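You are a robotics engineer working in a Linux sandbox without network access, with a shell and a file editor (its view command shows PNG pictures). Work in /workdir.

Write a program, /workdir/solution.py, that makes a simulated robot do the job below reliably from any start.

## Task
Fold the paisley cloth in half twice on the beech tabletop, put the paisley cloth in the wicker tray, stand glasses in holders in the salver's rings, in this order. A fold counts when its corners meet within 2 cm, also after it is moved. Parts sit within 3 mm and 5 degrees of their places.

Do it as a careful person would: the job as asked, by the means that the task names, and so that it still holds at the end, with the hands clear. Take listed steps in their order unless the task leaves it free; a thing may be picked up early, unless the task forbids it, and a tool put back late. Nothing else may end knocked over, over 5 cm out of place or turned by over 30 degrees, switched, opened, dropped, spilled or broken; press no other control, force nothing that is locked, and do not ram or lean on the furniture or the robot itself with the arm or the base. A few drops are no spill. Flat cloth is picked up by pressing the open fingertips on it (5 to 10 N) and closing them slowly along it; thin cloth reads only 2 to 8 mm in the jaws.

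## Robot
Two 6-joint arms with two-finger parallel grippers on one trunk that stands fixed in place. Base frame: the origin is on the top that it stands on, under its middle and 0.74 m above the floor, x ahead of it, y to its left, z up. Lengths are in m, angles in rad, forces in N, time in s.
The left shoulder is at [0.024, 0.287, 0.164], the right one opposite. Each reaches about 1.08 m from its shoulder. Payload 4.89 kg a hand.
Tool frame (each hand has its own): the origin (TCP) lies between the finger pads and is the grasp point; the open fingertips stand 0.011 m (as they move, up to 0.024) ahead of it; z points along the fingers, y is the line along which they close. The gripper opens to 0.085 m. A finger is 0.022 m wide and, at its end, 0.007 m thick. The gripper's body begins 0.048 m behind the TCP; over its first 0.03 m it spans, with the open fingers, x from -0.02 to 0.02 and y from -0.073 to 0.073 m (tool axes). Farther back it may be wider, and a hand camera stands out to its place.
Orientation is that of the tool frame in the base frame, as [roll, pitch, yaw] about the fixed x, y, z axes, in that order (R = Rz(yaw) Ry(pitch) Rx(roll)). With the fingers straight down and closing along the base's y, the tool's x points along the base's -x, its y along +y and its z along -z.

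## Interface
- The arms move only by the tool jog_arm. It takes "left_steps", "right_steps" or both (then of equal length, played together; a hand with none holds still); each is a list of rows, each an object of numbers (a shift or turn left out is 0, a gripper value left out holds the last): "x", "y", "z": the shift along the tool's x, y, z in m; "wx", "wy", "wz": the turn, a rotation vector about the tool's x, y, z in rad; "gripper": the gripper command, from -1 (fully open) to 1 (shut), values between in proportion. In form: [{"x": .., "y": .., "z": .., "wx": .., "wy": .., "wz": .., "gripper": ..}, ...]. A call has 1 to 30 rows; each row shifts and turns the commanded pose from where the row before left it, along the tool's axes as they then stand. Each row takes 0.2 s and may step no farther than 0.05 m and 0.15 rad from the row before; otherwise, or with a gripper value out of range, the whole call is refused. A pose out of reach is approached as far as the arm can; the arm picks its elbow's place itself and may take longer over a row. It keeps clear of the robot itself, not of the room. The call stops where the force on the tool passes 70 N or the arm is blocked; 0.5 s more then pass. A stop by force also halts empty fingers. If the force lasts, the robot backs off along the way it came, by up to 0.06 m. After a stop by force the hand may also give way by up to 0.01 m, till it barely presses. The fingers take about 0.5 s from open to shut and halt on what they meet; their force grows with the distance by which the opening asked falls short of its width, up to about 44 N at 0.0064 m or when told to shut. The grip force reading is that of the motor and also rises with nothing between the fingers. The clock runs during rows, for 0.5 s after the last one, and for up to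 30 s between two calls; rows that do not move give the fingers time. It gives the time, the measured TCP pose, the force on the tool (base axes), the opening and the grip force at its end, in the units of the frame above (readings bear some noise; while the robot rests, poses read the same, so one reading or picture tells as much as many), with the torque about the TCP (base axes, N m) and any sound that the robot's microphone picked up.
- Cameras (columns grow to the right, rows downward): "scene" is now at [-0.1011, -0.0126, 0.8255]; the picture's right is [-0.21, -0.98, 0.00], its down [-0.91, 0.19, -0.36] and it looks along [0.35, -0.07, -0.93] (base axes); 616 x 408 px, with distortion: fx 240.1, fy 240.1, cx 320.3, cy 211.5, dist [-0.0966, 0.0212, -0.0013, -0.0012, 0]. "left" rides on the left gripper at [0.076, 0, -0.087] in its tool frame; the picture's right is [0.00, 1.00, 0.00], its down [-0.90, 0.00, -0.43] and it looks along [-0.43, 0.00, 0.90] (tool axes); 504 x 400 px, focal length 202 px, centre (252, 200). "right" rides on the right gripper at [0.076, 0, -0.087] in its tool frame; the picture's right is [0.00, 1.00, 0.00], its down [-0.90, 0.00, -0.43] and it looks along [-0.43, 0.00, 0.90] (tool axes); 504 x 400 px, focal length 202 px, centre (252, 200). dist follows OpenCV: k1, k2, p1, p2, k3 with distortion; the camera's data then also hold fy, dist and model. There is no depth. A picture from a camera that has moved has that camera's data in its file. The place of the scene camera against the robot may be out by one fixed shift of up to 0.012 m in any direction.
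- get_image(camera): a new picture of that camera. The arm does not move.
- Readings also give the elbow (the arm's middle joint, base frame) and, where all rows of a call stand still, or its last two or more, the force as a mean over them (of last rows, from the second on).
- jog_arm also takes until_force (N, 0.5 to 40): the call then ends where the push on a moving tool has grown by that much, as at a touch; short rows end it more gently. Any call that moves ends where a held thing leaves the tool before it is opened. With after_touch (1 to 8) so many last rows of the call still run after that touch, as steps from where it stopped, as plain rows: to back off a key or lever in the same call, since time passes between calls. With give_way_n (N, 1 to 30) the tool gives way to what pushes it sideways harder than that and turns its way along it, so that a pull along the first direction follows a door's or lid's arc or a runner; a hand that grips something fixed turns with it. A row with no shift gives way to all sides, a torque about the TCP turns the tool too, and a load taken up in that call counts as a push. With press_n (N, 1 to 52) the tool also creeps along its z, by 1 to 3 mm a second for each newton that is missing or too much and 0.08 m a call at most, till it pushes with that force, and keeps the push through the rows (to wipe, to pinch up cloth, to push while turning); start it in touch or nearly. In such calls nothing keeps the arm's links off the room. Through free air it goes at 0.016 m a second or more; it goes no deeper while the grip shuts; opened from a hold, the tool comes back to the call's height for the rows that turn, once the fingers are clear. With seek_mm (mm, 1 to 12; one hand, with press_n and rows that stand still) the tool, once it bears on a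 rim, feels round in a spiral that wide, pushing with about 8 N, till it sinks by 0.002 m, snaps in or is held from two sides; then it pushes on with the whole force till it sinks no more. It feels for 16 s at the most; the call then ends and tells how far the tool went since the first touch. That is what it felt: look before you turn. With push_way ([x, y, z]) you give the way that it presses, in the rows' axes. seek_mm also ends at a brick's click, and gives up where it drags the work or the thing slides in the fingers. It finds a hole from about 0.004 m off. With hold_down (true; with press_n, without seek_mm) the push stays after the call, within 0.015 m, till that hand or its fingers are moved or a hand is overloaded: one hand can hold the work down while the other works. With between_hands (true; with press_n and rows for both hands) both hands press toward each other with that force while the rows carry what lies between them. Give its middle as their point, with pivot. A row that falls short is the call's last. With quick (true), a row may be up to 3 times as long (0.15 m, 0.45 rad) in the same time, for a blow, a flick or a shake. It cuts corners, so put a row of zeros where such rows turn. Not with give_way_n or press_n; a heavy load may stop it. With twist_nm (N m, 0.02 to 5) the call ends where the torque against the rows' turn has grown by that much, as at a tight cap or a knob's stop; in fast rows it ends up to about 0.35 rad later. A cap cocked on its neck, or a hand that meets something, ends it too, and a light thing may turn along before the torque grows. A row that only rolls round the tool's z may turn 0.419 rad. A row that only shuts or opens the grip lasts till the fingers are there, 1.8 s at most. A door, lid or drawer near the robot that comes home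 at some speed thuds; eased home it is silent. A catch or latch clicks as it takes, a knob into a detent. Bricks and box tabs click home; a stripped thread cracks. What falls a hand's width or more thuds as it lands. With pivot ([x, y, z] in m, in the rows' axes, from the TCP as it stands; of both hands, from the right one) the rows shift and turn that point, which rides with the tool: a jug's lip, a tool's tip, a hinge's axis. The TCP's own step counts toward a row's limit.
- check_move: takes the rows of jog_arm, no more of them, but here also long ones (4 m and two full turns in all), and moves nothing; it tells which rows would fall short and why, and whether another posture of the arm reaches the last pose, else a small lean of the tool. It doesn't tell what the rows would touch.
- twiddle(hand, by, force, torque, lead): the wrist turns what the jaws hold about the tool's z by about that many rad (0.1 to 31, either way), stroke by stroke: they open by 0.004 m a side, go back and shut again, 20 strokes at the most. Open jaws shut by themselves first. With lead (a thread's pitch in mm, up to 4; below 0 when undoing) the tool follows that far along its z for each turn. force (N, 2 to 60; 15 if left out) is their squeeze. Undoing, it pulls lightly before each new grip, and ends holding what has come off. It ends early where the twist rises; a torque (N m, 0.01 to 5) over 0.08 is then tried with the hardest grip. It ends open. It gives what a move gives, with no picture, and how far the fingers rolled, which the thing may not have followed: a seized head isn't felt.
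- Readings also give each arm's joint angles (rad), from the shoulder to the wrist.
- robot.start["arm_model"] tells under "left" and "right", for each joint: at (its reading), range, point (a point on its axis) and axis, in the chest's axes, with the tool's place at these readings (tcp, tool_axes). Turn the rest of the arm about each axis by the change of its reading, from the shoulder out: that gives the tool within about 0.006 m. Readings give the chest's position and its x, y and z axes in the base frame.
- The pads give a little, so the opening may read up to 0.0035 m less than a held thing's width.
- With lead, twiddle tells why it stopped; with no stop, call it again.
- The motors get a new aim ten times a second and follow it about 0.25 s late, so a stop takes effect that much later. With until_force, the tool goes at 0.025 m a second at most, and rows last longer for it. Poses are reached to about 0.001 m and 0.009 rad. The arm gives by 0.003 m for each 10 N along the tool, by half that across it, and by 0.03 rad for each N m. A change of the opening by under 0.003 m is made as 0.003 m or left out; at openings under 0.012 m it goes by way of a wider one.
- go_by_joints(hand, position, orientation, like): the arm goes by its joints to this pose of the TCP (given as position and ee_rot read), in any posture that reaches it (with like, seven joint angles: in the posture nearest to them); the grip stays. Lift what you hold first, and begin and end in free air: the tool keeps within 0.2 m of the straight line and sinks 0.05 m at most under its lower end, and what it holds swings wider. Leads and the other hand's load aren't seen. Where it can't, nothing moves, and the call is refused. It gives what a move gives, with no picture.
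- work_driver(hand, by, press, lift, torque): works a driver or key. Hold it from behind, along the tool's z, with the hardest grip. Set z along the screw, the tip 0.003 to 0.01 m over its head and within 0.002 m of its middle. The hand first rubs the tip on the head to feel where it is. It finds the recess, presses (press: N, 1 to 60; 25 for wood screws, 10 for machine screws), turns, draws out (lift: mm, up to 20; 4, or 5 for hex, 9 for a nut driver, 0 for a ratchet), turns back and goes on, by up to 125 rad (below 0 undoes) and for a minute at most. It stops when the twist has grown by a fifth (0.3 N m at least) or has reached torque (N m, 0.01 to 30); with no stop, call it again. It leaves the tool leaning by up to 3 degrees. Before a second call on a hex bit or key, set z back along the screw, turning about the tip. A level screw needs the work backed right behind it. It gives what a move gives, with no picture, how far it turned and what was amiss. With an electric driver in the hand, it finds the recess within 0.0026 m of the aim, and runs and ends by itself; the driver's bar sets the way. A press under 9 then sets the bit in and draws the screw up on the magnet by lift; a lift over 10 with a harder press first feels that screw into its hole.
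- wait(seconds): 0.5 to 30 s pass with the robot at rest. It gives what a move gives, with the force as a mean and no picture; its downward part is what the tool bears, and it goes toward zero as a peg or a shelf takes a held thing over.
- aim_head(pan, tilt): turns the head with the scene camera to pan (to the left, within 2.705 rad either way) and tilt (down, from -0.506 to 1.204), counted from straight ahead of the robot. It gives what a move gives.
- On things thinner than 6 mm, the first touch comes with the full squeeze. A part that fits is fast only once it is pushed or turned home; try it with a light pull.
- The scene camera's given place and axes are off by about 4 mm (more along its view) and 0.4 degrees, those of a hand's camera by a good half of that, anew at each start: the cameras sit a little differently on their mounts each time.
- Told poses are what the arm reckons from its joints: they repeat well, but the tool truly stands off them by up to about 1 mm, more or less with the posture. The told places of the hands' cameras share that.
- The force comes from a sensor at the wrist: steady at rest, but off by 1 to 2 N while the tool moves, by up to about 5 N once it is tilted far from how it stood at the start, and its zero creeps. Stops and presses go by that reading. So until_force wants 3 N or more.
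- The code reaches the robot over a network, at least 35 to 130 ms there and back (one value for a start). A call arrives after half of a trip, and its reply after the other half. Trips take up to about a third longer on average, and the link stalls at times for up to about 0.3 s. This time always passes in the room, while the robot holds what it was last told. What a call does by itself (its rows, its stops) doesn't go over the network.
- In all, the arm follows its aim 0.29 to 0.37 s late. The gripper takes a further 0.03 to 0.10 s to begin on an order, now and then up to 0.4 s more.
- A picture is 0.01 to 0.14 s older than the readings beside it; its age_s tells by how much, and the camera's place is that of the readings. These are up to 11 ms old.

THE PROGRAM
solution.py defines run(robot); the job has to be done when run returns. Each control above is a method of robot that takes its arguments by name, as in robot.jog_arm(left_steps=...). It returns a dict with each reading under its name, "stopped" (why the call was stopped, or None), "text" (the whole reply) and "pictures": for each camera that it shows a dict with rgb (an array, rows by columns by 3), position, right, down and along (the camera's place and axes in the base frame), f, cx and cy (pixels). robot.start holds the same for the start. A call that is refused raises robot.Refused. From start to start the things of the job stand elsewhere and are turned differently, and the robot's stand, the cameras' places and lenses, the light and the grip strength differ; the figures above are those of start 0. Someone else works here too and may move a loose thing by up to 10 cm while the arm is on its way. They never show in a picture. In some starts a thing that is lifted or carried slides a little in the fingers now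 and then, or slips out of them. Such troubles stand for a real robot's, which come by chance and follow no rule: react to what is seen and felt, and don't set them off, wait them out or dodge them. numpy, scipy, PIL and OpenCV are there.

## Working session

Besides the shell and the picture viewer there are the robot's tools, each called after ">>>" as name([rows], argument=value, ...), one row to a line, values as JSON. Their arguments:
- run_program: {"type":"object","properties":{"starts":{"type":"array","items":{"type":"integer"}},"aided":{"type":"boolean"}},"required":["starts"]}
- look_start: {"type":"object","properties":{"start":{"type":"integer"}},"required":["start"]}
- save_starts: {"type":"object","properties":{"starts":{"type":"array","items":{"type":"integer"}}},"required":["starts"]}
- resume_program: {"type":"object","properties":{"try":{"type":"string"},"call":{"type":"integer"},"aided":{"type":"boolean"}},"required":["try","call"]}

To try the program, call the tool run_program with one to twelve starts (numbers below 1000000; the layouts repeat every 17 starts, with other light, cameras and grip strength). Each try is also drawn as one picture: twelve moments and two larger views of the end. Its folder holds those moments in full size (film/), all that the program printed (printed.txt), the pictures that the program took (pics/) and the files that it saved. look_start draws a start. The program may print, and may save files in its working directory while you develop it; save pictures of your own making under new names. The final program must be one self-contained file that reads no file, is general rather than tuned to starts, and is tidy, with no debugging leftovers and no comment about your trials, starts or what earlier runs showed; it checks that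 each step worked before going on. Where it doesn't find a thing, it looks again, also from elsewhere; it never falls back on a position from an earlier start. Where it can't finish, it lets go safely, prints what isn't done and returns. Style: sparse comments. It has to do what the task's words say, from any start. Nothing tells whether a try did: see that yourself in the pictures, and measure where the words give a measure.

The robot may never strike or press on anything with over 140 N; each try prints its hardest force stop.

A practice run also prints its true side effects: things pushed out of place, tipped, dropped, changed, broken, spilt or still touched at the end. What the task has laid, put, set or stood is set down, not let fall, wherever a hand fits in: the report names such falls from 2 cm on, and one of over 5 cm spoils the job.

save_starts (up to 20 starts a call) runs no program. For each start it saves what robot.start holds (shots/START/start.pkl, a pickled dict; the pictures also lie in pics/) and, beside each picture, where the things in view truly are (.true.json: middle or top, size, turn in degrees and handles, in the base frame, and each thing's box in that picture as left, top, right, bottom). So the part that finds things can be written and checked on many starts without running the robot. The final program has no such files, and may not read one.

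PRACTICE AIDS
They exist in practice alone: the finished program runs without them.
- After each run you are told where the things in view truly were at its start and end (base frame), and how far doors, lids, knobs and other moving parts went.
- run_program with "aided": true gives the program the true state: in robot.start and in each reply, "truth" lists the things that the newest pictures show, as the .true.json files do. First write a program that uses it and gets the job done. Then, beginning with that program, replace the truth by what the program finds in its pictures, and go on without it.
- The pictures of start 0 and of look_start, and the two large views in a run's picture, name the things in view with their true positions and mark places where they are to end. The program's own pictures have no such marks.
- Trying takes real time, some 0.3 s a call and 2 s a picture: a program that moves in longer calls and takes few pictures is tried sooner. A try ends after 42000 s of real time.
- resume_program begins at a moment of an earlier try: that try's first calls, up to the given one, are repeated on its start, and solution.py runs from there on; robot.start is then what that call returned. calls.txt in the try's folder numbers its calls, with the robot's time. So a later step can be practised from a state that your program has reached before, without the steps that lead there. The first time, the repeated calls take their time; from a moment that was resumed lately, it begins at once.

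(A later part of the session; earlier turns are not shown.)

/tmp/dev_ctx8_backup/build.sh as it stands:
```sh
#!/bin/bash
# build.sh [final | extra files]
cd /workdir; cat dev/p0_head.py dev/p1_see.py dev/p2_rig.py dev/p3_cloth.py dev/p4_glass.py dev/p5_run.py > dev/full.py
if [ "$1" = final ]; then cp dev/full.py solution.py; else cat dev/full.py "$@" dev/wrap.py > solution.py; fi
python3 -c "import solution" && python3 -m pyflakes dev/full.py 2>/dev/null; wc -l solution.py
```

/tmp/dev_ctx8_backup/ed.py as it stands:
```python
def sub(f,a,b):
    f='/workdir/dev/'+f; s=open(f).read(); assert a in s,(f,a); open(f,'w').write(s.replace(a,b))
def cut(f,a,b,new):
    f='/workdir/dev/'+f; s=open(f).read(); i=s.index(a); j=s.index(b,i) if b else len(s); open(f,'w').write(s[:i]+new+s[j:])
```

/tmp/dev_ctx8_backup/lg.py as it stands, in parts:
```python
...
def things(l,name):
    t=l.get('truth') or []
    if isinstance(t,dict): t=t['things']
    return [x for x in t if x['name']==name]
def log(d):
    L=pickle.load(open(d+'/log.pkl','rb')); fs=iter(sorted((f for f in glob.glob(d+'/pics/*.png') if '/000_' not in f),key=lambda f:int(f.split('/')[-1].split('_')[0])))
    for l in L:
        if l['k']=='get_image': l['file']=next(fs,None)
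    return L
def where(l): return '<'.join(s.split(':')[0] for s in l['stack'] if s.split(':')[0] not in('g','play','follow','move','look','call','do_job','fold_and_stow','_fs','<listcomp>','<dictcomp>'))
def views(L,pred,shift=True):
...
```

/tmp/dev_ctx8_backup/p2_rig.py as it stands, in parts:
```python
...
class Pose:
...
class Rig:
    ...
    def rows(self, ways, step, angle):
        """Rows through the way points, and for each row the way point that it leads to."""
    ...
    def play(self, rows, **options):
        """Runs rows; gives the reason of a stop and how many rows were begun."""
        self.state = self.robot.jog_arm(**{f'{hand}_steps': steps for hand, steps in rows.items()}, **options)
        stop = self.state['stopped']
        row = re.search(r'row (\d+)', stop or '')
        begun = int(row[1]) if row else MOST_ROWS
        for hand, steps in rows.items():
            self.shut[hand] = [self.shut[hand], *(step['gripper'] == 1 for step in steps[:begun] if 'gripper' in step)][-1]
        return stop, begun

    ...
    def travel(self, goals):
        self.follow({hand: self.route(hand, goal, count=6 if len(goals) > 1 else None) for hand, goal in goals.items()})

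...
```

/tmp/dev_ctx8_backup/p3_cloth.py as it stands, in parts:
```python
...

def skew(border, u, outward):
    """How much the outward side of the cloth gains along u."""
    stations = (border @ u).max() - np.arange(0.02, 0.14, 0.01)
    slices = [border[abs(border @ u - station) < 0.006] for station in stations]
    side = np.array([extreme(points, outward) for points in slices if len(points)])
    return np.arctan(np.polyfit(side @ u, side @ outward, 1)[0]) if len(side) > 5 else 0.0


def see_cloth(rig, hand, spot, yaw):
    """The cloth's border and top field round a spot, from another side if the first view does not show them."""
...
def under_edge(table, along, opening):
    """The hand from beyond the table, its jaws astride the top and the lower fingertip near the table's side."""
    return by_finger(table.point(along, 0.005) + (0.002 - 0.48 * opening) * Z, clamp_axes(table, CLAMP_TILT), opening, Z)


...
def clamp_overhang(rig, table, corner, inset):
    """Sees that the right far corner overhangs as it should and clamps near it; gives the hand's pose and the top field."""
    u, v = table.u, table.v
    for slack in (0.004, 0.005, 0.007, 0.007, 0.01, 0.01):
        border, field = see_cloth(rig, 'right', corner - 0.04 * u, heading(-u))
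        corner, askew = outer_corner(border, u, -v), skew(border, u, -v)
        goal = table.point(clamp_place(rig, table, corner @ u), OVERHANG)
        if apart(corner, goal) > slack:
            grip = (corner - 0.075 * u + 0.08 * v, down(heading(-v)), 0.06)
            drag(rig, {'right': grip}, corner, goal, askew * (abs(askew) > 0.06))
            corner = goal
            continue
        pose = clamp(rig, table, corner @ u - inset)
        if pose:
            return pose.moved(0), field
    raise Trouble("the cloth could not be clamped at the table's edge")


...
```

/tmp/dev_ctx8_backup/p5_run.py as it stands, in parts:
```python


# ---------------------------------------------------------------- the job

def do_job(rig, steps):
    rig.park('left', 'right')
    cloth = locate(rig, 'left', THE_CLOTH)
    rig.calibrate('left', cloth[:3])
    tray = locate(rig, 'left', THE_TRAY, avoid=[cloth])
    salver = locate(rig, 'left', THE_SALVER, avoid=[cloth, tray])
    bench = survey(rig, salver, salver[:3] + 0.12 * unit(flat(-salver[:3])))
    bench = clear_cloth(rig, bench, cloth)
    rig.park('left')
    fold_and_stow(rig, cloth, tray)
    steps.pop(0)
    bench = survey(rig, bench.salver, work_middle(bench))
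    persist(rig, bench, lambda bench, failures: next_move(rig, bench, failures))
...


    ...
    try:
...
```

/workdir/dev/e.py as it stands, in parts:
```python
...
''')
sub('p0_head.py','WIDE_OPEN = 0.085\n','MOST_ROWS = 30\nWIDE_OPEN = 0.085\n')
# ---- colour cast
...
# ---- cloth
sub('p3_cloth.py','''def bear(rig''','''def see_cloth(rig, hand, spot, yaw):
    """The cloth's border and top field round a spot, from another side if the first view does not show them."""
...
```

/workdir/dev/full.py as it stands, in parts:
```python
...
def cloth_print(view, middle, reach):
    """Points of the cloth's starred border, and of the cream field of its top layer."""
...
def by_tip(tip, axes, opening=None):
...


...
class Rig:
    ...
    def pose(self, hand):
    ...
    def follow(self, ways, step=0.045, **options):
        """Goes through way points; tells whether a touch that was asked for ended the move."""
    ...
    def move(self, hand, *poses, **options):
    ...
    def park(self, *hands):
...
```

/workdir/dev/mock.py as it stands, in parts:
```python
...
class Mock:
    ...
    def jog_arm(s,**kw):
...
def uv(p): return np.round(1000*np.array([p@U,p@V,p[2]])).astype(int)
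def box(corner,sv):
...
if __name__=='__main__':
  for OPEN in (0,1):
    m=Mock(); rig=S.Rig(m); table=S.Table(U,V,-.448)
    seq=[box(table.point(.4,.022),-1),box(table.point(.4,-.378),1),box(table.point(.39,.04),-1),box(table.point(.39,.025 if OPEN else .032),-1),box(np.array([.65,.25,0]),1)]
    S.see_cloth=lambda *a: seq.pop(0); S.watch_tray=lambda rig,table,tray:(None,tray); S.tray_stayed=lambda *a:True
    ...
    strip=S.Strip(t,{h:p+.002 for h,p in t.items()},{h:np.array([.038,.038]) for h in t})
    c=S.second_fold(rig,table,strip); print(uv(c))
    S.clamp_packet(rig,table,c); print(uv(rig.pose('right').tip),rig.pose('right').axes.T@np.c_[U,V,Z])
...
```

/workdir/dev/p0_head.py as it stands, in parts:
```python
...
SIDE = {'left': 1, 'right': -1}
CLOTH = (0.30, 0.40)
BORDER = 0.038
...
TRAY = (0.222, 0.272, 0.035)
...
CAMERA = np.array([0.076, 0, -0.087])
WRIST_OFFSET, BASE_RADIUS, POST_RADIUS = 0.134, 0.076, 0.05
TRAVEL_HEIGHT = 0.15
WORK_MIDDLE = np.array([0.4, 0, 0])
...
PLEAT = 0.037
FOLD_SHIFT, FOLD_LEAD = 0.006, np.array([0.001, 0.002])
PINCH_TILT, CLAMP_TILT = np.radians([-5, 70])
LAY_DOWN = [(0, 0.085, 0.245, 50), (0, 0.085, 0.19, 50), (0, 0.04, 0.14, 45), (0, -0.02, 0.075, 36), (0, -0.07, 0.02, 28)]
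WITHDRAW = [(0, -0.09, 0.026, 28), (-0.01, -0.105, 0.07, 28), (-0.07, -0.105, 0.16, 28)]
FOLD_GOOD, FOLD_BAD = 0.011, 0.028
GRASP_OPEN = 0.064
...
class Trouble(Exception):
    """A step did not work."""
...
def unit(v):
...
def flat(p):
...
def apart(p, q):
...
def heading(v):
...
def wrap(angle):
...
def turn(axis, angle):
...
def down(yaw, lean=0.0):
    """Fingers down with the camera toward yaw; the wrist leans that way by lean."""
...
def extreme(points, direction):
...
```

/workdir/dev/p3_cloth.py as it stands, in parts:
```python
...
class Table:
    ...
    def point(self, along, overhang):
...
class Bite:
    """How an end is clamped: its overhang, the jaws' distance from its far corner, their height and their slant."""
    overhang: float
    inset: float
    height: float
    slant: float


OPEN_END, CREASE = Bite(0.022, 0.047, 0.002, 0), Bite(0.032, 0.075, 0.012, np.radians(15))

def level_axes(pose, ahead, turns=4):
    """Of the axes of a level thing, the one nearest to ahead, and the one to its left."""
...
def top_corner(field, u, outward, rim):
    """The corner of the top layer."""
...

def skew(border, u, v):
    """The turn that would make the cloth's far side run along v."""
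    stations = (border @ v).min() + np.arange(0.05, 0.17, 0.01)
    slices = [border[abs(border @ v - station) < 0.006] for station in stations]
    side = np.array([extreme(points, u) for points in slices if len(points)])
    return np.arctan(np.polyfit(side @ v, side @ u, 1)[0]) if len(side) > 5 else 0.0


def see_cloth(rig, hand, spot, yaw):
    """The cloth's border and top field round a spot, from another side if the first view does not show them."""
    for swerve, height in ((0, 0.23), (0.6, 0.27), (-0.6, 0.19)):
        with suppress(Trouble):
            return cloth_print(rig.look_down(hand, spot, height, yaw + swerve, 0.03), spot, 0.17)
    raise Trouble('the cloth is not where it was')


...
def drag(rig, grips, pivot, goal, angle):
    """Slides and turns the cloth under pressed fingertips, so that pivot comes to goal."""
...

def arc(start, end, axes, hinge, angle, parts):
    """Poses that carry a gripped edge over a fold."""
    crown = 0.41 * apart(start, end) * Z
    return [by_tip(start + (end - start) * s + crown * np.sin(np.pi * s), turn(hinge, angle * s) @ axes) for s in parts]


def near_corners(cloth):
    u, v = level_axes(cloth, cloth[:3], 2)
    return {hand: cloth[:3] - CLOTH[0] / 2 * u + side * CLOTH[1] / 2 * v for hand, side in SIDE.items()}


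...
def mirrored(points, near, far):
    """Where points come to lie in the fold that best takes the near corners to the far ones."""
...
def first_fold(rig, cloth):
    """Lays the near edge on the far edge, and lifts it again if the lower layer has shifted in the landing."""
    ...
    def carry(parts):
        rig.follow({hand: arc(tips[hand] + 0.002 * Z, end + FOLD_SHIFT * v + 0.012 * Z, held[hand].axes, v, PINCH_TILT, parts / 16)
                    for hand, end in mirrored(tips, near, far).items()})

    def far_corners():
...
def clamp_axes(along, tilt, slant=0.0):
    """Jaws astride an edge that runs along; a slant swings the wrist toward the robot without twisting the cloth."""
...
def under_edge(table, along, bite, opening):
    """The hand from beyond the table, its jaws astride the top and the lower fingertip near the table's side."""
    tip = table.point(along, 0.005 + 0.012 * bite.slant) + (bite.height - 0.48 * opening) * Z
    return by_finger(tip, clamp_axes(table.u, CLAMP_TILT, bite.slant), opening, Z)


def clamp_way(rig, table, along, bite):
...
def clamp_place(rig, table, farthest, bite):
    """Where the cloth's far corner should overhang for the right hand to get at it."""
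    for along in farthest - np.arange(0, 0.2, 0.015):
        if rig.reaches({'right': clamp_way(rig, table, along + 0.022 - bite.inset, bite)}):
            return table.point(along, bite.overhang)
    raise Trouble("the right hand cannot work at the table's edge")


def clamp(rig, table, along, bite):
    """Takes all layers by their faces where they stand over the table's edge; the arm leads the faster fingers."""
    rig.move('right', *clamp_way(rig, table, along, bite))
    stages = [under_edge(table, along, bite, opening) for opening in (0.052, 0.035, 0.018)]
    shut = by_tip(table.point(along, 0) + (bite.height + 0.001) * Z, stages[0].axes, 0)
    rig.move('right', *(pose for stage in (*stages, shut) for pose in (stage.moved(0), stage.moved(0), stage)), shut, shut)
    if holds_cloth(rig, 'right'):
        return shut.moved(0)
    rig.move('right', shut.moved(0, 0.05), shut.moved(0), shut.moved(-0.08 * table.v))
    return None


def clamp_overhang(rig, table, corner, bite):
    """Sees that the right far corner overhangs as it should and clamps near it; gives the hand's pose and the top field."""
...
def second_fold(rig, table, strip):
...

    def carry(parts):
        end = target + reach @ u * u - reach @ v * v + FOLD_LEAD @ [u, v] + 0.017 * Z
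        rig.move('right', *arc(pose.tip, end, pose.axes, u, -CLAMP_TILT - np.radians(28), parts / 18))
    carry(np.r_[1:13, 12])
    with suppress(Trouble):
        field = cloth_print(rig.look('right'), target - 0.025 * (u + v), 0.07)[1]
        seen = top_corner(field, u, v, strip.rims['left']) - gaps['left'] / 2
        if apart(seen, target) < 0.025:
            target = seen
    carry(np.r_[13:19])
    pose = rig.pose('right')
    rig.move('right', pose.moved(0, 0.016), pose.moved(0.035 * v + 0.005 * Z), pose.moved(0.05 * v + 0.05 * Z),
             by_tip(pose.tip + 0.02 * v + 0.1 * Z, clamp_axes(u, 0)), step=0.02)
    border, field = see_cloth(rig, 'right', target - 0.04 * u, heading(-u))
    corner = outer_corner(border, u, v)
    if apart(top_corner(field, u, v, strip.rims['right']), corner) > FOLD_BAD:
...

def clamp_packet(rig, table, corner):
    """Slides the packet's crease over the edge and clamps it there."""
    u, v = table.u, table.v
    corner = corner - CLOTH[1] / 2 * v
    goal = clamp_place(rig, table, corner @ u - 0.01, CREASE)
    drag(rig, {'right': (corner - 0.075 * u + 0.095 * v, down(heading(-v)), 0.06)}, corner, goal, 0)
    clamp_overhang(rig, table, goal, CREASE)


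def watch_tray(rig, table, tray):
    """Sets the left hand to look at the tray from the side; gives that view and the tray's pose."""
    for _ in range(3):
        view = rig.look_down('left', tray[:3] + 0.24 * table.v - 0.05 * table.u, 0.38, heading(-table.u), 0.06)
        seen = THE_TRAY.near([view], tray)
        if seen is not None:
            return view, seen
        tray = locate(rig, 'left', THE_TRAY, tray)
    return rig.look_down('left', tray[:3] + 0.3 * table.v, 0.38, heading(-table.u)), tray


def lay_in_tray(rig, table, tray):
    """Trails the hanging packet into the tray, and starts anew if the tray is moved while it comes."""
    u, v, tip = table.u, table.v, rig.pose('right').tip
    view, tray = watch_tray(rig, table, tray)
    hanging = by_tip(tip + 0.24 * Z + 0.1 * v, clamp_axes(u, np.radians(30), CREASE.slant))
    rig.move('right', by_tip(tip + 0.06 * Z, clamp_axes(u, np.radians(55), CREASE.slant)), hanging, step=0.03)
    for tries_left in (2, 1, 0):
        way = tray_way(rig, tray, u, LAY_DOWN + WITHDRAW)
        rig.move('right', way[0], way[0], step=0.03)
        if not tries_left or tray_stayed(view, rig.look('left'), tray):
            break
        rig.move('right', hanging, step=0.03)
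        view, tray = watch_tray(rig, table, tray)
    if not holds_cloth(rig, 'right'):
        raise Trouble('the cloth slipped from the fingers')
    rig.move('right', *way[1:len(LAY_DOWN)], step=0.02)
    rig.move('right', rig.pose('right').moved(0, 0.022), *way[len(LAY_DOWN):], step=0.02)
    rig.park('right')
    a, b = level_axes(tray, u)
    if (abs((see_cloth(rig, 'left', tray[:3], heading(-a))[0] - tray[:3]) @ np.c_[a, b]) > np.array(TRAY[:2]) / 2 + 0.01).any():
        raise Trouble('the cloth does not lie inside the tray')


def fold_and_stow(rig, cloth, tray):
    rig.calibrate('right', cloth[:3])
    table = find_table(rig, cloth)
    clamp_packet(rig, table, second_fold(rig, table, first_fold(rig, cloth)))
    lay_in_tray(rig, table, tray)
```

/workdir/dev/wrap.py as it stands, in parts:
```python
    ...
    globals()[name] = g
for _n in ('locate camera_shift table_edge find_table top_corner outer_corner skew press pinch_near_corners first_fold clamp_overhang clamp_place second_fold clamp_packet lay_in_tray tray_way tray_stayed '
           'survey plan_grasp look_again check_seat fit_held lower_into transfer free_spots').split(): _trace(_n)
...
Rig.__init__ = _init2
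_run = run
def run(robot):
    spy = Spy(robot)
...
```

```bash
cd /workdir/dev; python3 - <<'E'
from ed import *
f='p3_cloth.py'
sub(f,"OPEN_END, CREASE = Bite(0.022, 0.047, 0.002, 0), Bite(0.032, 0.075, 0.012, np.radians(15))","STRIP_END, PACKET_END = Bite(0.022, 0.047, 0), Bite(0.026, 0.091, np.radians(15))")
sub(f,'''its overhang, the jaws' distance from its far corner, their height and their slant."""
    overhang: float
    inset: float
    height: float
''','''its overhang, and the jaws' distance from its far corner and their slant."""
    overhang: float
    inset: float
''')
s=open('/workdir/dev/'+f).read().replace('OPEN_END','STRIP_END').replace('CREASE','PACKET_END'); open('/workdir/dev/'+f,'w').write(s)
cut(f,'def skew(','def see_cloth','''def skew(border, u, outward):
    """How much the outward side of the cloth gains along u."""
    stations = (border @ u).max() - np.arange(0.02, 0.14, 0.01)
    slices = [border[abs(border @ u - station) < 0.006] for station in stations]
    side = np.array([extreme(points, outward) for points in slices if len(points)])
    return np.arctan(np.polyfit(side @ u, side @ outward, 1)[0]) if len(side) > 5 else 0.0


''')
sub(f,"(bite.height - 0.48 * opening) * Z","(0.002 - 0.48 * opening) * Z")
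sub(f,"by_tip(table.point(along, 0) + (bite.height + 0.001) * Z, stages[0].axes, 0)","by_tip(table.point(along, 0.012 * bite.slant) + 0.003 * Z, stages[0].axes, 0)")
sub(f,"clamp_way(rig, table, along + 0.022 - bite.inset, bite)","clamp_way(rig, table, along - bite.inset + 0.02, bite)")
sub(f,'''skew(border, u, v)
        goal = clamp_place(rig, table, corner @ u, bite)
        if apart(corner, goal) > slack:
            grip = (corner - 0.075 * u + (0.06 + bite.overhang) * v, down(heading(-v)), 0.06)
            drag(rig, {'right': grip}, corner, goal, askew * (abs(askew) > 0.1))
''','''skew(border, u, -v)
        goal = clamp_place(rig, table, corner @ u, bite)
        if apart(corner, goal) > slack or abs(askew) > 0.16:
            grip = (corner - 0.075 * u + 0.08 * v, down(heading(-v)), 0.06)
            drag(rig, {'right': grip}, corner, goal, askew - np.clip(askew, -0.06, 0.06))
''')
sub(f,"if apart(seen, target) < 0.025:","if apart(seen, target) < 0.035:")
cut(f,'def clamp_packet','def watch_tray','''def clamp_packet(rig, table, corner):
    """Turns the packet's open end over the edge and clamps it there."""
    u, v = table.u, table.v
    half = np.array(CLOTH) / 4
    middle = corner - half @ [u, v]
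    goal = table.point(middle @ u - 0.02, PACKET_END.overhang - 0.012 - half[1])
    drag(rig, {'right': (middle, down(heading(-v)), 0.05)}, middle, goal, -np.pi)
    clamp_overhang(rig, table, goal + half @ [u, -v], PACKET_END)


''')
sub(f,'''    hanging = by_tip(tip + 0.24 * Z + 0.1 * v, clamp_axes(u, np.radians(30), PACKET_END.slant))
    rig.move('right', by_tip(tip + 0.06 * Z, clamp_axes(u, np.radians(55), PACKET_END.slant)), hanging, step=0.03)
''','''    raised, hanging = (by_tip(tip + rise * Z + inward * v, clamp_axes(u, np.radians(tilt), PACKET_END.slant))
                       for rise, inward, tilt in ((0.06, 0, 58), (0.24, 0.08, 50)))
    rig.move('right', raised, hanging, step=0.03)
''')
cut(f,'def arc(','def near_corners','''def arc(start, end, axes, spin, parts):
    """Poses that carry a gripped edge over a fold while the hand turns by a rotation vector."""
    crown = 0.41 * apart(start, end) * Z
    return [by_tip(start + (end - start) * s + crown * np.sin(np.pi * s), Rotation.from_rotvec(spin * s).as_matrix() @ axes)
            for s in parts]


def elbow_room(rig, hand, spot):
    """The lean, as a rotation vector, that keeps the wrist from coming too near the arm's base."""
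    out = flat(spot) - rig.base[hand]
    return np.cross(Z, unit(out)) * max(LEAST_RADIUS - np.linalg.norm(out), 0) / WRIST_LENGTH


''')
sub(f,'''        rig.follow({hand: arc(tips[hand] + 0.002 * Z, end + FOLD_SHIFT * v + 0.012 * Z, held[hand].axes, v, PINCH_TILT, parts / 16)
                    for hand, end in mirrored(tips, near, far).items()})
''','''        ends = {hand: end + FOLD_SHIFT * v + 0.012 * Z for hand, end in mirrored(tips, near, far).items()}
        rig.follow({hand: arc(tips[hand] + 0.002 * Z, end, held[hand].axes, PINCH_TILT * v + elbow_room(rig, hand, end), parts / 16)
                    for hand, end in ends.items()})
''')
sub(f,"pose.axes, u, -CLAMP_TILT - np.radians(28), parts / 18)","pose.axes, -(CLAMP_TILT + np.radians(28)) * u, parts / 18)")
cut(f,"    a, b = level_axes(tray, u)\n    if (abs(","\n\ndef fold_and_stow",'''

def check_tray(rig, table, tray):
    """The packet lies inside the tray and its corners are still together."""
    a, b = level_axes(tray, table.u)
    border, field = see_cloth(rig, 'left', tray[:3] - 0.03 * (a + b), heading(-a))
    if (abs((border - tray[:3]) @ np.c_[a, b]) > np.array(TRAY[:2]) / 2 + 0.015).any():
        raise Trouble('the cloth does not lie inside the tray')
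    if apart(top_corner(field, -a, -b, np.full(2, BORDER)), extreme(border, -a - b)) > FOLD_BAD:
        raise Trouble("the cloth's corners have come apart in the tray")
''')
sub(f,"    rig.park('right')\n\n\ndef check_tray","    rig.park('right')\n    return tray\n\n\ndef check_tray")
sub(f,"    lay_in_tray(rig, table, tray)\n","    check_tray(rig, table, lay_in_tray(rig, table, tray))\n")
sub(f,'''"""Trails the hanging packet into the tray, and starts anew if the tray is moved while it comes."""''','''"""Trails the hanging packet into the tray, anew if the tray is moved while it comes; gives the tray's pose."""''')
f='p0_head.py'
cut(f,'LAY_DOWN =','FOLD_GOOD','''LAY_DOWN = [(0.019, 0.085, 0.245, 50), (0.019, 0.085, 0.19, 50), (0.019, 0.04, 0.14, 45), (0.014, -0.02, 0.085, 38),
            (-0.006, -0.055, 0.048, 32), (-0.021, -0.07, 0.02, 28)]
WITHDRAW = [(-0.021, -0.09, 0.026, 28), (-0.03, -0.105, 0.07, 28), (-0.09, -0.105, 0.16, 28)]
''')
sub(f,"np.array([0.001, 0.002])","np.array([0.002, 0.005])")
sub(f,"WRIST_OFFSET, BASE_RADIUS, POST_RADIUS = 0.134, 0.076, 0.05\n","WRIST_OFFSET, WRIST_LENGTH, LEAST_RADIUS = 0.134, 0.266, 0.275\nBASE_RADIUS, POST_RADIUS = 0.076, 0.05\n")
E
cat p4_glass.py
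```

```text
# ---------------------------------------------------------------- the glasses

@dataclass
class Seat:
    """Where a cup's foot is to rest, which way the cup is to point, and how high the wall round that place is."""
    kind: str
    foot: np.ndarray
    axis: np.ndarray
    wall: float = 0.0
    row: np.ndarray = None


@dataclass
class Bench:
    """What the last survey showed."""
    salver: np.ndarray
    cups: list
    views: list

    @property
    def rings(self):
        return self.salver[:3] + RING_PITCH * np.outer([-1, 0, 1], toward(self.salver[3]))

    def at(self, point):
        return next((cup for cup in self.cups if apart(cup.middle, point) < 0.02 and cup.tilt < 35), None)

    def ring_of(self, cup):
        return next((ring for ring in self.rings if self.at(ring) is cup), None)

    def without(self, cup):
        return [other for other in self.cups if other is not cup]

    def askew(self, cup):
        """Whether a cup is at a ring without sitting in it."""
        ring = self.ring_of(cup)
        return ring is not None and (apart(cup.top, ring) > ASKEW[cup.kind] or cup.kind == 'holder' and cup.tilt > 7)

    def around(self, cup):
        """What is in the way when a cup is moved; a glass in a ring hides its holder."""
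        ring = self.ring_of(cup)
        hides = ring is not None and cup.kind == 'glass'
        return self.without(cup) + ([Cup('holder', ring + (RING_FLOOR + HEIGHT['holder']) * Z, Z, 0, [])] if hides else [])

    def loose(self, kind):
        return [cup for cup in self.cups if cup.kind == kind and self.ring_of(cup) is None]

    def lacks(self, kind, least=CUP_SEEN):
        """Whether fewer cups of a kind are accounted for than there are rings."""
        seen = [cup for cup in self.cups if cup.kind == kind and cup.score > least]
        hidden = [cup for cup in map(self.at, self.rings) if cup and cup.kind != kind and kind == 'holder']
        return len(seen + hidden) < RINGS

    def add(self, cups):
        """Takes in new candidates; at a ring whose gold is hidden a poorer fit will do."""
        for cup in cups:
            rings = [ring for ring in self.rings if apart(cup.middle, ring) < 0.02 and cup.tilt < 35]
            cup.score += 0.12 * any(max(gold_shown(view, ring) for view in cup.views) < 0.6 for ring in rings)
        self.cups = distinct(self.cups + cups)


def two_views(rig, spot, height):
    bearing = heading(spot - rig.base['left'])
    return [rig.look_down('left', spot, height + more, bearing + roll, 0.045) for roll, more in ((3.7, 0), (2.2, 0.03))]


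def study(rig, bench, cup):
    """Replaces a doubtful or lying cup by what it turns out to be from near by."""
    with suppress(Trouble):
        views = cup.views + two_views(rig, cup.middle, 0.22)
        ring, bench.cups = bench.ring_of(cup), bench.without(cup)
        bench.add([fit_any_way(views, cup.kind, cup.top, cup.axis)] + ([] if ring is None else ring_cups(views, ring)))
        for lying in (False, True):
            bench.add(find_cups(views, cup.kind, cup.middle, 0.05, lying, 3))


def survey(rig, salver, middle):
    """Finds the salver and all cups, looking further afield while some are missing."""
    rig.park('right')
    views = two_views(rig, middle, 0.3)
    pose = THE_SALVER.near(views, salver)
    bench = Bench(locate(rig, 'left', THE_SALVER, salver) if pose is None else pose, [], views)
    for spot in [middle, bench.salver[:3], *(middle + 0.22 * toward(np.radians([45, 205, 105, -15, 155])))]:
        try:
            views = views if spot is middle else two_views(rig, spot, 0.3)
        except Trouble:
            continue
        for ring in bench.rings:
            bench.add(ring_cups(views, ring))
        for kind, lying in (('glass', False), ('holder', False), ('glass', True), ('holder', True)):
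            if bench.lacks(kind, CUP_SURE if kind == 'glass' or not lying else CUP_SEEN):
                bench.add(find_cups(views, kind, spot, 0.21, lying))
        for cup in [cup for cup in bench.cups if cup.views is views and (cup.score < CUP_SURE or cup.tilt > 45 or bench.askew(cup))]:
            study(rig, bench, cup)
        if not any(map(bench.lacks, HEIGHT)):
            break
    for cup in bench.cups:
        cup.handle = find_handle(cup) if cup.kind == 'holder' else None
    return bench


def free_spots(rig, bench, cup, cloth):
    """Bare level places for a cup within easy reach of the left hand, the best first."""
    plan = ground(cup.middle, 0.36, 0.003, 0.004)
    rough, colours = [], []
    for view in bench.views:
        colours.append(cv2.GaussianBlur(np.log(view.at(view.rgb, plan) + 25), None, 1.0))
        slope = cv2.morphologyEx(colours[-1], cv2.MORPH_GRADIENT, np.ones((3, 3))).max(2) + 1 - view.at(view.clear, plan)
        rough.append(cv2.dilate(slope, cv2.getStructuringElement(cv2.MORPH_ELLIPSE, (17, 17))))
    cost = np.min(rough, 0) + 0.5 * apart(plan, cup.middle) + 0.3 * (colours[0].mean(2) < np.median(colours[0]) - 0.5)
    keep_off = [(other.middle, 0.08) for other in bench.without(cup)] + [(ring, 0.09) for ring in bench.rings]
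    keep_off += [(np.zeros(3), 0.13), (rig.base['right'], 0.19)]
    cost[((plan - bench.salver[:3]) @ unit(flat(-bench.salver[:3])) < 0.03) | (plan[..., 0] < 0.02)] = 9
    if cloth is not None:
        u, v = level_axes(cloth, cloth[:3], 2)
        cost[(abs((plan - cloth[:3]) @ np.c_[u, v]) < np.array(CLOTH) / 2 + 0.075).all(-1)] = 9
        keep_off += [(corner, 0.11) for corner in near_corners(cloth).values()]
    for point, distance in keep_off:
        cost[apart(plan, point) < distance] = 9
    return [flat(spot) for spot in peaks(plan.reshape(-1, 3), -cost.ravel(), 3, 0.06)]


def hand_balls(opening):
    """Balls (x, y, z, radius) that cover the gripper, in the tool's frame."""
    pad = opening / 2 + 0.0035
    half = [(x, pad, z, 0.004) for x in (-0.008, 0, 0.008) for z in (fingertip(opening) - 0.003, 0.003, -0.012)]
    half += [(0, pad + 0.009, -0.024, 0.01), (0, (pad + 0.07) / 2, -0.042, 0.012)]
    half += [(x, y, -0.06, 0.012) for x in (-0.008, 0.008) for y in (0.01, 0.035, 0.061)]
    back = [(0, 0, -0.12, 0.045), (0, 0, -0.17, 0.045), (0.045, 0, -0.09, 0.018), (*CAMERA, 0.018)]
    return np.r_[half, np.multiply(half, [1, -1, 1, 1]), back]


def cup_balls(cup):
    rim = circle(RIM - 0.004, 12) @ swing(Z, cup.axis).T
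    points = [cup.top - depth * cup.axis + rim for depth in np.linspace(0.004, HEIGHT[cup.kind] - 0.004, 5)]
    points = np.concatenate(points + ([] if cup.handle is None else [handle_line(cup, cup.handle)]))
    return np.c_[points, np.full(len(points), 0.004)]


def clearance(balls, poses, cups, floor, handles=()):
    """The least gap between balls that ride on the tool and the cups or the floor, for each pose."""
    points = np.array([pose.tcp + balls[:, :3] @ pose.axes.T for pose in poses])
    gaps = [points[..., 2] - floor]
    for cup in cups:
        along = (points - cup.middle) @ cup.axis
        wide = np.linalg.norm(points - cup.middle - along[..., None] * cup.axis, axis=-1) - RIM
        high = abs(along) - HEIGHT[cup.kind] / 2
        gaps.append(np.hypot(np.maximum(wide, 0), np.maximum(high, 0)) + np.minimum(np.maximum(wide, high), 0))
    for cup in [*cups, *handles]:
        if cup.handle is not None:
            gaps.append(np.linalg.norm(points[:, :, None] - handle_line(cup, cup.handle), axis=-1).min(-1) - 0.003)
    return (np.min(gaps, 0) - balls[:, 3]).min(1)


def carried(cup, before, after):
    """The cup after the hand that holds it has gone from one pose to another."""
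    spin = after.axes @ before.axes.T
    return replace(cup, top=after.tcp + spin @ (cup.top - before.tcp), axis=spin @ cup.axis,
                   handle=None if cup.handle is None else spin @ cup.handle)


def seated(cup, pose, seat):
    """The hand's pose that sets the cup it holds on the seat."""
    spin = swing(cup.axis, seat.axis)
    return Pose(seat.foot + spin @ (pose.tcp - cup.foot), spin @ pose.axes)


def awkwardness(rig, poses, others, floor, handles):
    """A cost for each pose of the open hand: crowded, leaning far, or turned badly where the right arm's base is near."""
    gap = np.min([clearance(hand_balls(GRASP_OPEN), [pose.moved(k * Z) for pose in poses], others, floor, handles)
                  for k in (0, 0.015, 0.03)], 0)
    off_base = flat(poses[0].tcp) - rig.base['right']
    cramped = np.interp(np.linalg.norm(off_base), [0.12, 0.19], [1, 0])
    x, y, z = np.transpose([pose.axes for pose in poses], (2, 1, 0))
    cost = 150 * np.maximum(0.008 - gap, 0) + 3 * abs(y[2])
    cost += (0.25 + 3 * cramped) * abs(np.arccos(np.clip(-z[2], -1, 1)) - np.radians(15 + 8 * cramped))
    cost += 4 * cramped * abs(wrap(heading(x) - heading(off_base) + 0.15))
    return np.where(gap > -0.001, cost, np.inf)


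def plan_grasp(rig, hand, cup, seat, others, known):
    """The hand's poses for taking a cup and for seating it: clear of its neighbours and within reach."""
    lying, stands = cup.tilt > 45, seat.axis[2] > 0.5
    leans = [0, 12, 22, 32] if not lying else [42, 52, 62, -55, -65] if stands else [65, 90, 115, -65, -90, -115]
    yaws = np.radians(np.arange(0, 360, 5))
    grips = np.array([down(yaw, lean) for lean, yaw in grid(np.radians(leans), yaws)])
    depth = 0.0125 if not lying else 0.025 if cup.kind == 'glass' else 0.017
    frames = [swing(Z, axis) @ turn(Z, heading(axis)) for axis in (cup.axis, seat.axis)]
    picks, puts = ([Pose(top - frame @ (depth * Z + 0.008 * grip[:, 2]), frame @ grip) for grip in grips]
                   for top, frame in zip((cup.top, seat.foot + HEIGHT[cup.kind] * seat.axis), frames))
    floor = cup_balls(cup)[:, 2].min() - (0.012 if lying else 0.004)
    pick_cost = awkwardness(rig, picks, others, floor, [cup])
    put_cost = awkwardness(rig, puts, others, 0.011 if stands else -0.008, [])
    turned = wrap(yaws - yaws[:, None])
    pair_cost = 0.15 * abs(wrap(turned - heading(cup.axis))) * (not lying)
    if cup.handle is not None and seat.row is not None:
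        askew = abs(toward(heading(cup.handle @ frames[0]) + turned) @ seat.row)
        pair_cost = pair_cost + np.where(askew < 0.8, askew, np.inf)

    def way(pose):
        return rig.route(hand, pose.moved(0.06 * Z, GRASP_OPEN)) + [pose]

    def within_reach(pose):
        key = hand, pose.tcp.tobytes(), pose.axes.tobytes()
        if key not in known:
            known[key] = rig.reaches({hand: way(pose) + [Pose(pose.tcp, pose.axes @ turn(Z, spare)) for spare in (0.07, -0.07)]})
        return known[key]

    def likeness(k):
        return np.exp(((grips * grips[k]).sum((1, 2)) - 3) / 0.3 ** 2)
    for _ in range(60):
        cost = pick_cost.reshape(len(leans), -1, 1) + put_cost.reshape(len(leans), 1, -1) + pair_cost
        if np.isinf(cost.min()):
            break
        lean, i, j = np.unravel_index(np.argmin(cost), cost.shape)
        p, q = lean * len(yaws) + i, lean * len(yaws) + j
        if not within_reach(picks[p]):
            pick_cost += 0.5 * likeness(p)
            pick_cost[p] = np.inf
        elif not within_reach(puts[q]):
            put_cost += 0.4 * likeness(q)
            put_cost[q] = np.inf
        else:
            carry = carry_way(rig, hand, cup, picks[p], puts[q], seat, others) + [puts[q]]
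            swept = np.concatenate([cup_balls(carried(cup, picks[p], pose))[:, :3] for pose in carry[1:]])
            if min(apart(swept, rig.base['right']).min() - BASE_RADIUS, apart(swept, 0).min() - POST_RADIUS) < 0.008:
                pair_cost[abs(wrap(turned - turned[i, j])) < 0.15] += 0.5
            elif rig.reaches({hand: way(picks[p]) + carry}):
                return picks[p], puts[q]
            else:
                pick_cost += 0.2 * likeness(p)
                put_cost += 0.2 * likeness(q)
    return None


def carry_way(rig, hand, cup, pick, put, seat, others):
    """The lowest way from the pick to just above the seat on which nothing is brushed."""
    balls = cup_balls(cup)
    balls = np.r_[hand_balls(2 * RIM), np.c_[(balls[:, :3] - pick.tcp) @ pick.axes, balls[:, 3]]]
    hover = put.moved((seat.wall + 0.014) * Z)
    for height in hover.tcp[2] + np.arange(0, 0.13, 0.01):
        dense = rig.route(hand, hover, height, pick, 24)[:-1]
        if dense[0].tcp[2] > pick.tcp[2] + 0.012 and clearance(balls, dense, others, 0.011).min() > 0.008:
            break
    return dense[::2] + [hover]


def look_again(view, cup):
    """Sharpens a cup's place from a near view, and sees that it is still there."""
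    near = fit_cup([view], cup.kind, cup.top, cup.axis)
    if near.score < CUP_SEEN - 0.1 or apart(near.top, cup.top) > 0.007:
        raise Trouble(f'the {cup.kind} is no longer where it was')
    return replace(cup, top=fit_cup([view, view, *cup.views], cup.kind, cup.top, cup.axis).top)


def check_seat(rig, bench, seat, yaw):
    """The seat as it is seen from right above."""
    if seat.kind == 'table':
        return seat
    view = rig.look_down('left', seat.foot, 0.23, yaw, 0.02)
    if seat.kind == 'holder':
        return replace(seat, foot=flat(look_again(view, bench.at(seat.foot)).top) + seat.foot[2] * Z)
    pose = THE_SALVER.near([view], bench.salver)
    if pose is None or apart(pose[:3], bench.salver[:3]) > 0.007:
        raise Trouble('the salver is no longer where it was')
    rings = replace(bench, salver=THE_SALVER.fit([view, view, *bench.views], bench.salver, 0.001)[0]).rings
    return replace(seat, foot=rings[np.argmin(apart(rings, seat.foot))] + RING_FLOOR * Z)


def take(rig, hand, cup, pick):
    """Comes down on a cup, looking at it on the way, and grips it; gives the cup as last seen."""
    rig.travel({hand: pick.moved(0.09 * Z, GRASP_OPEN)})
    for height in (0.09, 0.045):
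        rig.move(hand, pick.moved(height * Z))
        near = look_again(rig.look(hand), cup)
        pick, cup = pick.moved(near.top - cup.top), near
    if rig.move(hand, pick.moved(0.04 * Z), pick, step=0.01, until_force=6) and rig.pose(hand).tcp[2] > pick.tcp[2] + 0.005:
        raise Trouble('the fingers met something on their way down')
    rig.grip([hand], [0.052, 0, 0])
    if not 0.036 < rig.opening(hand) < 0.051:
        raise Trouble('the fingers did not close on a cup')
    return cup


def lower_into(rig, hand, cup, seat):
    """Lowers the held cup until it rests, and tries a little to each side where it lands on the wall."""
    pose = rig.pose(hand)
    seen = fit_held(rig.look(hand, masked=False), cup, pose)
    slid = np.linalg.norm(seen.foot - cup.foot) > 0.005 and seen.score > CUP_SEEN
    first, second = (seated(guess, pose, seat) for guess in ((seen, cup) if slid else (cup, seen)))
    ahead = unit(flat(first.axes[:, 0]))
    tries = [first, second] + [first.moved(0.004 * step) for step in (ahead, -ahead, np.cross(Z, ahead), np.cross(ahead, Z))]

    def sink(put):
        rig.move(hand, put.moved((seat.wall + 0.012) * Z), step=0.02)
        if not rig.move(hand, put.moved(-0.009 * Z), step=0.004, until_force=4):
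            raise Trouble(f'the {cup.kind} met nothing where its seat was')
        return rig.pose(hand).tcp[2] - put.tcp[2]
    short = []
    for put in tries:
        short.append(sink(put))
        if not seat.wall or short[-1] < 0.45 * seat.wall:
            return
        lift(rig, [hand], 0.01)
    if min(short) > 0.015:
        raise Trouble(f'the {cup.kind} would not go into its seat')
    sink(tries[np.argmin(short)])


def means(rig, bench, cup, goal, cloth):
    """Hands and seats for a move: its goal, else a free spot, else one where a lying cup can be got at better."""
    if goal:
        yield 'left', goal
    spots = free_spots(rig, bench, cup, cloth)
    for hand in SIDE:
        yield from ((hand, Seat('table', spot, Z)) for spot in spots)
        if cup.tilt > 45 and cloth is None:
            for axis in toward(heading(spots[0] - rig.base['left']) + np.radians([70, -70])):
                yield hand, Seat('table', spots[0] + RIM * Z - HEIGHT[cup.kind] / 2 * axis, axis)


def transfer(rig, bench, cup, goal, cloth):
    """Moves a cup by the first means that will do; tells whether it went to its goal."""
    others, known = bench.around(cup), {}
    for hand, seat in means(rig, bench, cup, goal, cloth):
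        rig.park('right' if hand == 'left' else 'left')
        plan = plan_grasp(rig, hand, cup, seat, others, known)
        if plan:
            break
    else:
        raise Trouble(f'no way was found to move the {cup.kind}')
    pick, put = plan
    aim = check_seat(rig, bench, seat, heading(put.axes[:, 0]))
    cup = take(rig, hand, cup, pick)
    pick = rig.pose(hand)
    way = carry_way(rig, hand, cup, pick, put.moved(aim.foot - seat.foot), aim, others)
    try:
        rig.move(hand, *way, step=0.03)
        lower_into(rig, hand, carried(cup, pick, rig.pose(hand)), aim)
    except Trouble:
        if rig.opening(hand) > 0.03:
            reached = np.argmin([apart(pose.tcp, rig.pose(hand).tcp) for pose in way])
            rig.move(hand, *way[:max(reached, 1)][::-1], pick.moved(0.012 * Z), step=0.03)
        raise
    pose = rig.pose(hand)
    rig.move(hand, pose.moved(0, 0.054), pose.moved(0, 0.062), pose, pose.moved(0.07 * Z), step=0.02)
    return seat is goal


def next_move(rig, bench, failures):
    """The cup to move next and its goal, if it can go there at once; None when every ring has its glass."""
    rings = sorted(bench.rings, key=lambda ring: apart(ring, rig.base['right']))
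    moves = {'holder': [], 'glass': []}
    for ring in rings:
        cup = bench.at(ring)
        into_ring = Seat('ring', ring + RING_FLOOR * Z, Z, RING_WALL, toward(bench.salver[3]))
        if cup and bench.askew(cup):
            moves['holder'].append((cup, into_ring if cup.kind == 'holder' else None))
        elif not cup or cup.kind == 'holder':
            kind = 'glass' if cup else 'holder'
            goal = Seat('holder', flat(cup.top) + (RING_FLOOR + HOLDER_FLOOR) * Z, Z, HEIGHT['holder'] - HOLDER_FLOOR) if cup else into_ring
            loose = sorted(bench.loose(kind), key=lambda c: 0.05 * (c.tilt > 10) - apart(c.middle, rig.base['right']))
            moves[kind] += [(other, goal if other.tilt < 45 else None) for other in loose] or [None]
    moves = moves['holder'] + moves['glass']
    if moves and not any(moves):
        raise Trouble('a glass or a holder was not found')
    moves = [move for move in moves if move]
    return moves[failures // 2 % len(moves)] if moves else None


def work_middle(bench):
    points = np.array([cup.middle for cup in bench.cups] + list(bench.rings))
    (x, y), _ = cv2.minEnclosingCircle(np.float32(points[:, :2]))
    return np.array([x, y, 0])


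def persist(rig, bench, choose, cloth=None):
    """Makes the chosen move and surveys in turn, until there is none."""
    failures = 0
    for _ in range(22):
        try:
            move = choose(bench, failures)
            if not move:
                return bench
            failures = 0 if transfer(rig, bench, *move, cloth) else failures
        except Trouble as trouble:
            failures += 1
            if failures > 6:
                raise
            print(f'Trying again: {trouble}.')
            for hand in SIDE:
                rig.let_go(hand)
        bench = survey(rig, bench.salver, work_middle(bench))
    raise Trouble('the cups could not all be put in place')


def clear_cloth(rig, bench, cloth):
    """Stands any cup that lies on or against the cloth out of its way."""
    u, v = level_axes(cloth, cloth[:3], 2)

    def choose(bench, _):
        for cup in bench.cups:
            if (abs((cup_balls(cup)[:, :3] - cloth[:3]) @ np.c_[u, v]) < np.array(CLOTH) / 2 + 0.01).all(1).any():
                return cup, None
        return None
    return persist(rig, bench, choose, cloth)
```

```bash
cd /workdir/dev; python3 - <<'E'
from ed import *
sub('p2_rig.py','''        self.state = self.robot.jog_arm(**{f'{hand}_steps': steps for hand, steps in rows.items()}, **options)
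''','''        try:
            self.state = self.robot.jog_arm(**{f'{hand}_steps': steps for hand, steps in rows.items()}, **options)
        except self.robot.Refused as refusal:
            raise Trouble(f'a move was refused: {refusal}') from refusal
''')
sub('p5_run.py',"    except Trouble as trouble:","    except Exception as trouble:")
sub('wrap.py',"clamp_packet lay_in_tray","clamp_packet lay_in_tray check_tray")
s=open('/workdir/dev/wrap.py').read()
s=s.replace("_run = run\n","_do = do_job\ndef do_job(rig, steps):\n    try: _do(rig, steps)\n    except Trouble: raise\n    except Exception: print(traceback.format_exc()[-900:]); raise\n_run = run\n")
open('/workdir/dev/wrap.py','w').write(s)
s=open('/workdir/dev/mock.py').read()
s=s.replace("for OPEN in (0,1):","for OPEN in (1,):").replace(".025 if OPEN",".026 if OPEN").replace("    c=S.second_fold","    S.cloth_print=lambda view,m,r:box(m+.02*(U+V),1); S.border_corner=lambda view,g,d:g; keep=list(seq); seq[:]=[box(.43*U+.02*V,1),box(.43*U-.38*V,-1)]+keep\n    def pn(rig,cloth):\n        rig.travel({h:S.Pose(.157*U+(-.18+.18*k)*V+.026*Z,S.turn(V,-.04)@S.down(S.heading(k*V)),0) for h,k in S.SIDE.items()}); return U,V,{h:np.array([.038,.038]) for h in S.SIDE}\n    S.pinch_near_corners=pn; st=S.first_fold(rig,None); print(uv(st.tops['left']),[ (uv(p),np.round(A[:,2]@np.c_[U,V,Z],2)) for h,p,A,w in m.trace if h=='left' and p[2]<.04][-1])\n    c=S.second_fold")
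open('/workdir/dev/mock.py','w').write(s)
E
cd ..; dev/build.sh; cd dev; python3 mock.py; cat > t52.py <<'E'
from lg import *
from tl import *
for d in sorted(sum((glob.glob(f'runs/{r}') for r in sys.argv[1:]),[])):
    L=log(d)
    ls=[l for l in L if l['k']=='get_image' and ('stow' in where(l) or 'lay_in' in where(l) or 'check_tray' in where(l)) and l['kw']['camera']=='left' and things(l,'paisley cloth')]
    if not ls: continue
    t=things(ls[-1],'paisley cloth')[0]; tr=things(ls[-1],'wicker tray')
    if t['centre'][2]>.03 or np.array(t['centre'])@U<.5: continue
    tray=np.r_[flat(tr[0]['centre']),np.radians(tr[0]['yaw'])]; a,b=level_axes(tray,U)
    border,field=cloth_print(views(L,lambda l:l is ls[-1])[0],tray[:3]-.03*(a+b),.17)
    C=np.array(t['own_corners'])
    print(d[5:],'extent',np.round(1000*((border-tray[:3])@np.c_[a,b]).min(0)),np.round(1000*((border-tray[:3])@np.c_[a,b]).max(0)),'gap %.0f'%(1000*apart(top_corner(field,-a,-b,np.full(2,BORDER)),extreme(border,-a-b))),'true worst %.0f'%(1000*max(np.linalg.norm(p-q) for p in C for q in C)))
E
python3 t52.py '021*' '022*'
```

```text
1711 solution.py
[429  19   0] (array([405,   4,  31]), array([ 0.11,  0.08, -0.99]))
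[400 -70   0]
[ 299 -451    3] [[-0.9659  0.2432 -0.0885]
 [-0.      0.342   0.9397]
 [ 0.2588  0.9077 -0.3304]]
37 521
021_start102 extent [-88. -97.] [ 58. 117.] gap 12 true worst 17
021_start103 extent [ -98. -102.] [ 64. 109.] gap 15 true worst 21
021_start104 extent [ -92. -106.] [74. 99.] gap 15 true worst 20
021_start105 extent [ -83. -111.] [ 76. 100.] gap 15 true worst 19
021_start106 extent [ -81. -106.] [ 73. 104.] gap 9 true worst 17Traceback (most recent call last):
  File "/workdir/dev/t52.py", line 10, in <module>
    border,field=cloth_print(views(L,lambda l:l is ls[-1])[0],tray[:3]-.03*(a+b),.17)
                 ~~~~~~~~~~~^^^^^^^^^^^^^^^^^^^^^^^^^^^^^^^^^^^^^^^^^^^^^^^^^^^^^^^^^
  File "<string>", line 472, in cloth_print
tl.Trouble: the cloth is not where it was
```

```bash
cd /workdir/dev; python3 - <<'E'
s=open('t52.py').read()
s=s.replace("    border,field=cloth_print(views(L,lambda l:l is ls[-1])[0],tray[:3]-.03*(a+b),.17)\n","    try: border,field=cloth_print(views(L,lambda l:l is ls[-1])[0],tray[:3]-.03*(a+b),.17)\n    except Trouble: print(d,'unseen'); continue\n")
open('t52.py','w').write(s)
E
python3 t52.py '021*' '022*' | tail -n +6
```

```text
runs/021_start107 unseen
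021_start108 extent [-74. -98.] [ 76. 111.] gap 18 true worst 20
021_start109 extent [-78. -94.] [ 74. 117.] gap 15 true worst 18
021_start110 extent [-87. -98.] [ 61. 110.] gap 18 true worst 19
022_start102 extent [-108.  -65.] [-21. 146.] gap 50 true worst 225
022_start103 extent [-82. -90.] [ 61. 118.] gap 15 true worst 103
022_start104 extent [ -80. -106.] [ 71. 110.] gap 6 true worst 10
022_start105 extent [ -79. -102.] [ 76. 112.] gap 6 true worst 24
022_start106 extent [-91. -94.] [ 76. 108.] gap 3 true worst 17
022_start107 extent [ -85. -104.] [ 74. 113.] gap 7 true worst 11
022_start108 extent [-101. -109.] [ 55. 118.] gap 9 true worst 12
022_start109 extent [-75. -93.] [ 74. 127.] gap 3 true worst 18
022_start111 extent [ -98. -114.] [74. 94.] gap 16 true worst 32
022_start115 extent [ -88. -103.] [ 70. 131.] gap 14 true worst 12
022_start116 extent [ -81. -106.] [ 79. 120.] gap 10 true worst 28
022_start117 extent [ -75. -106.] [ 76. 115.] gap 12 true worst 28
```

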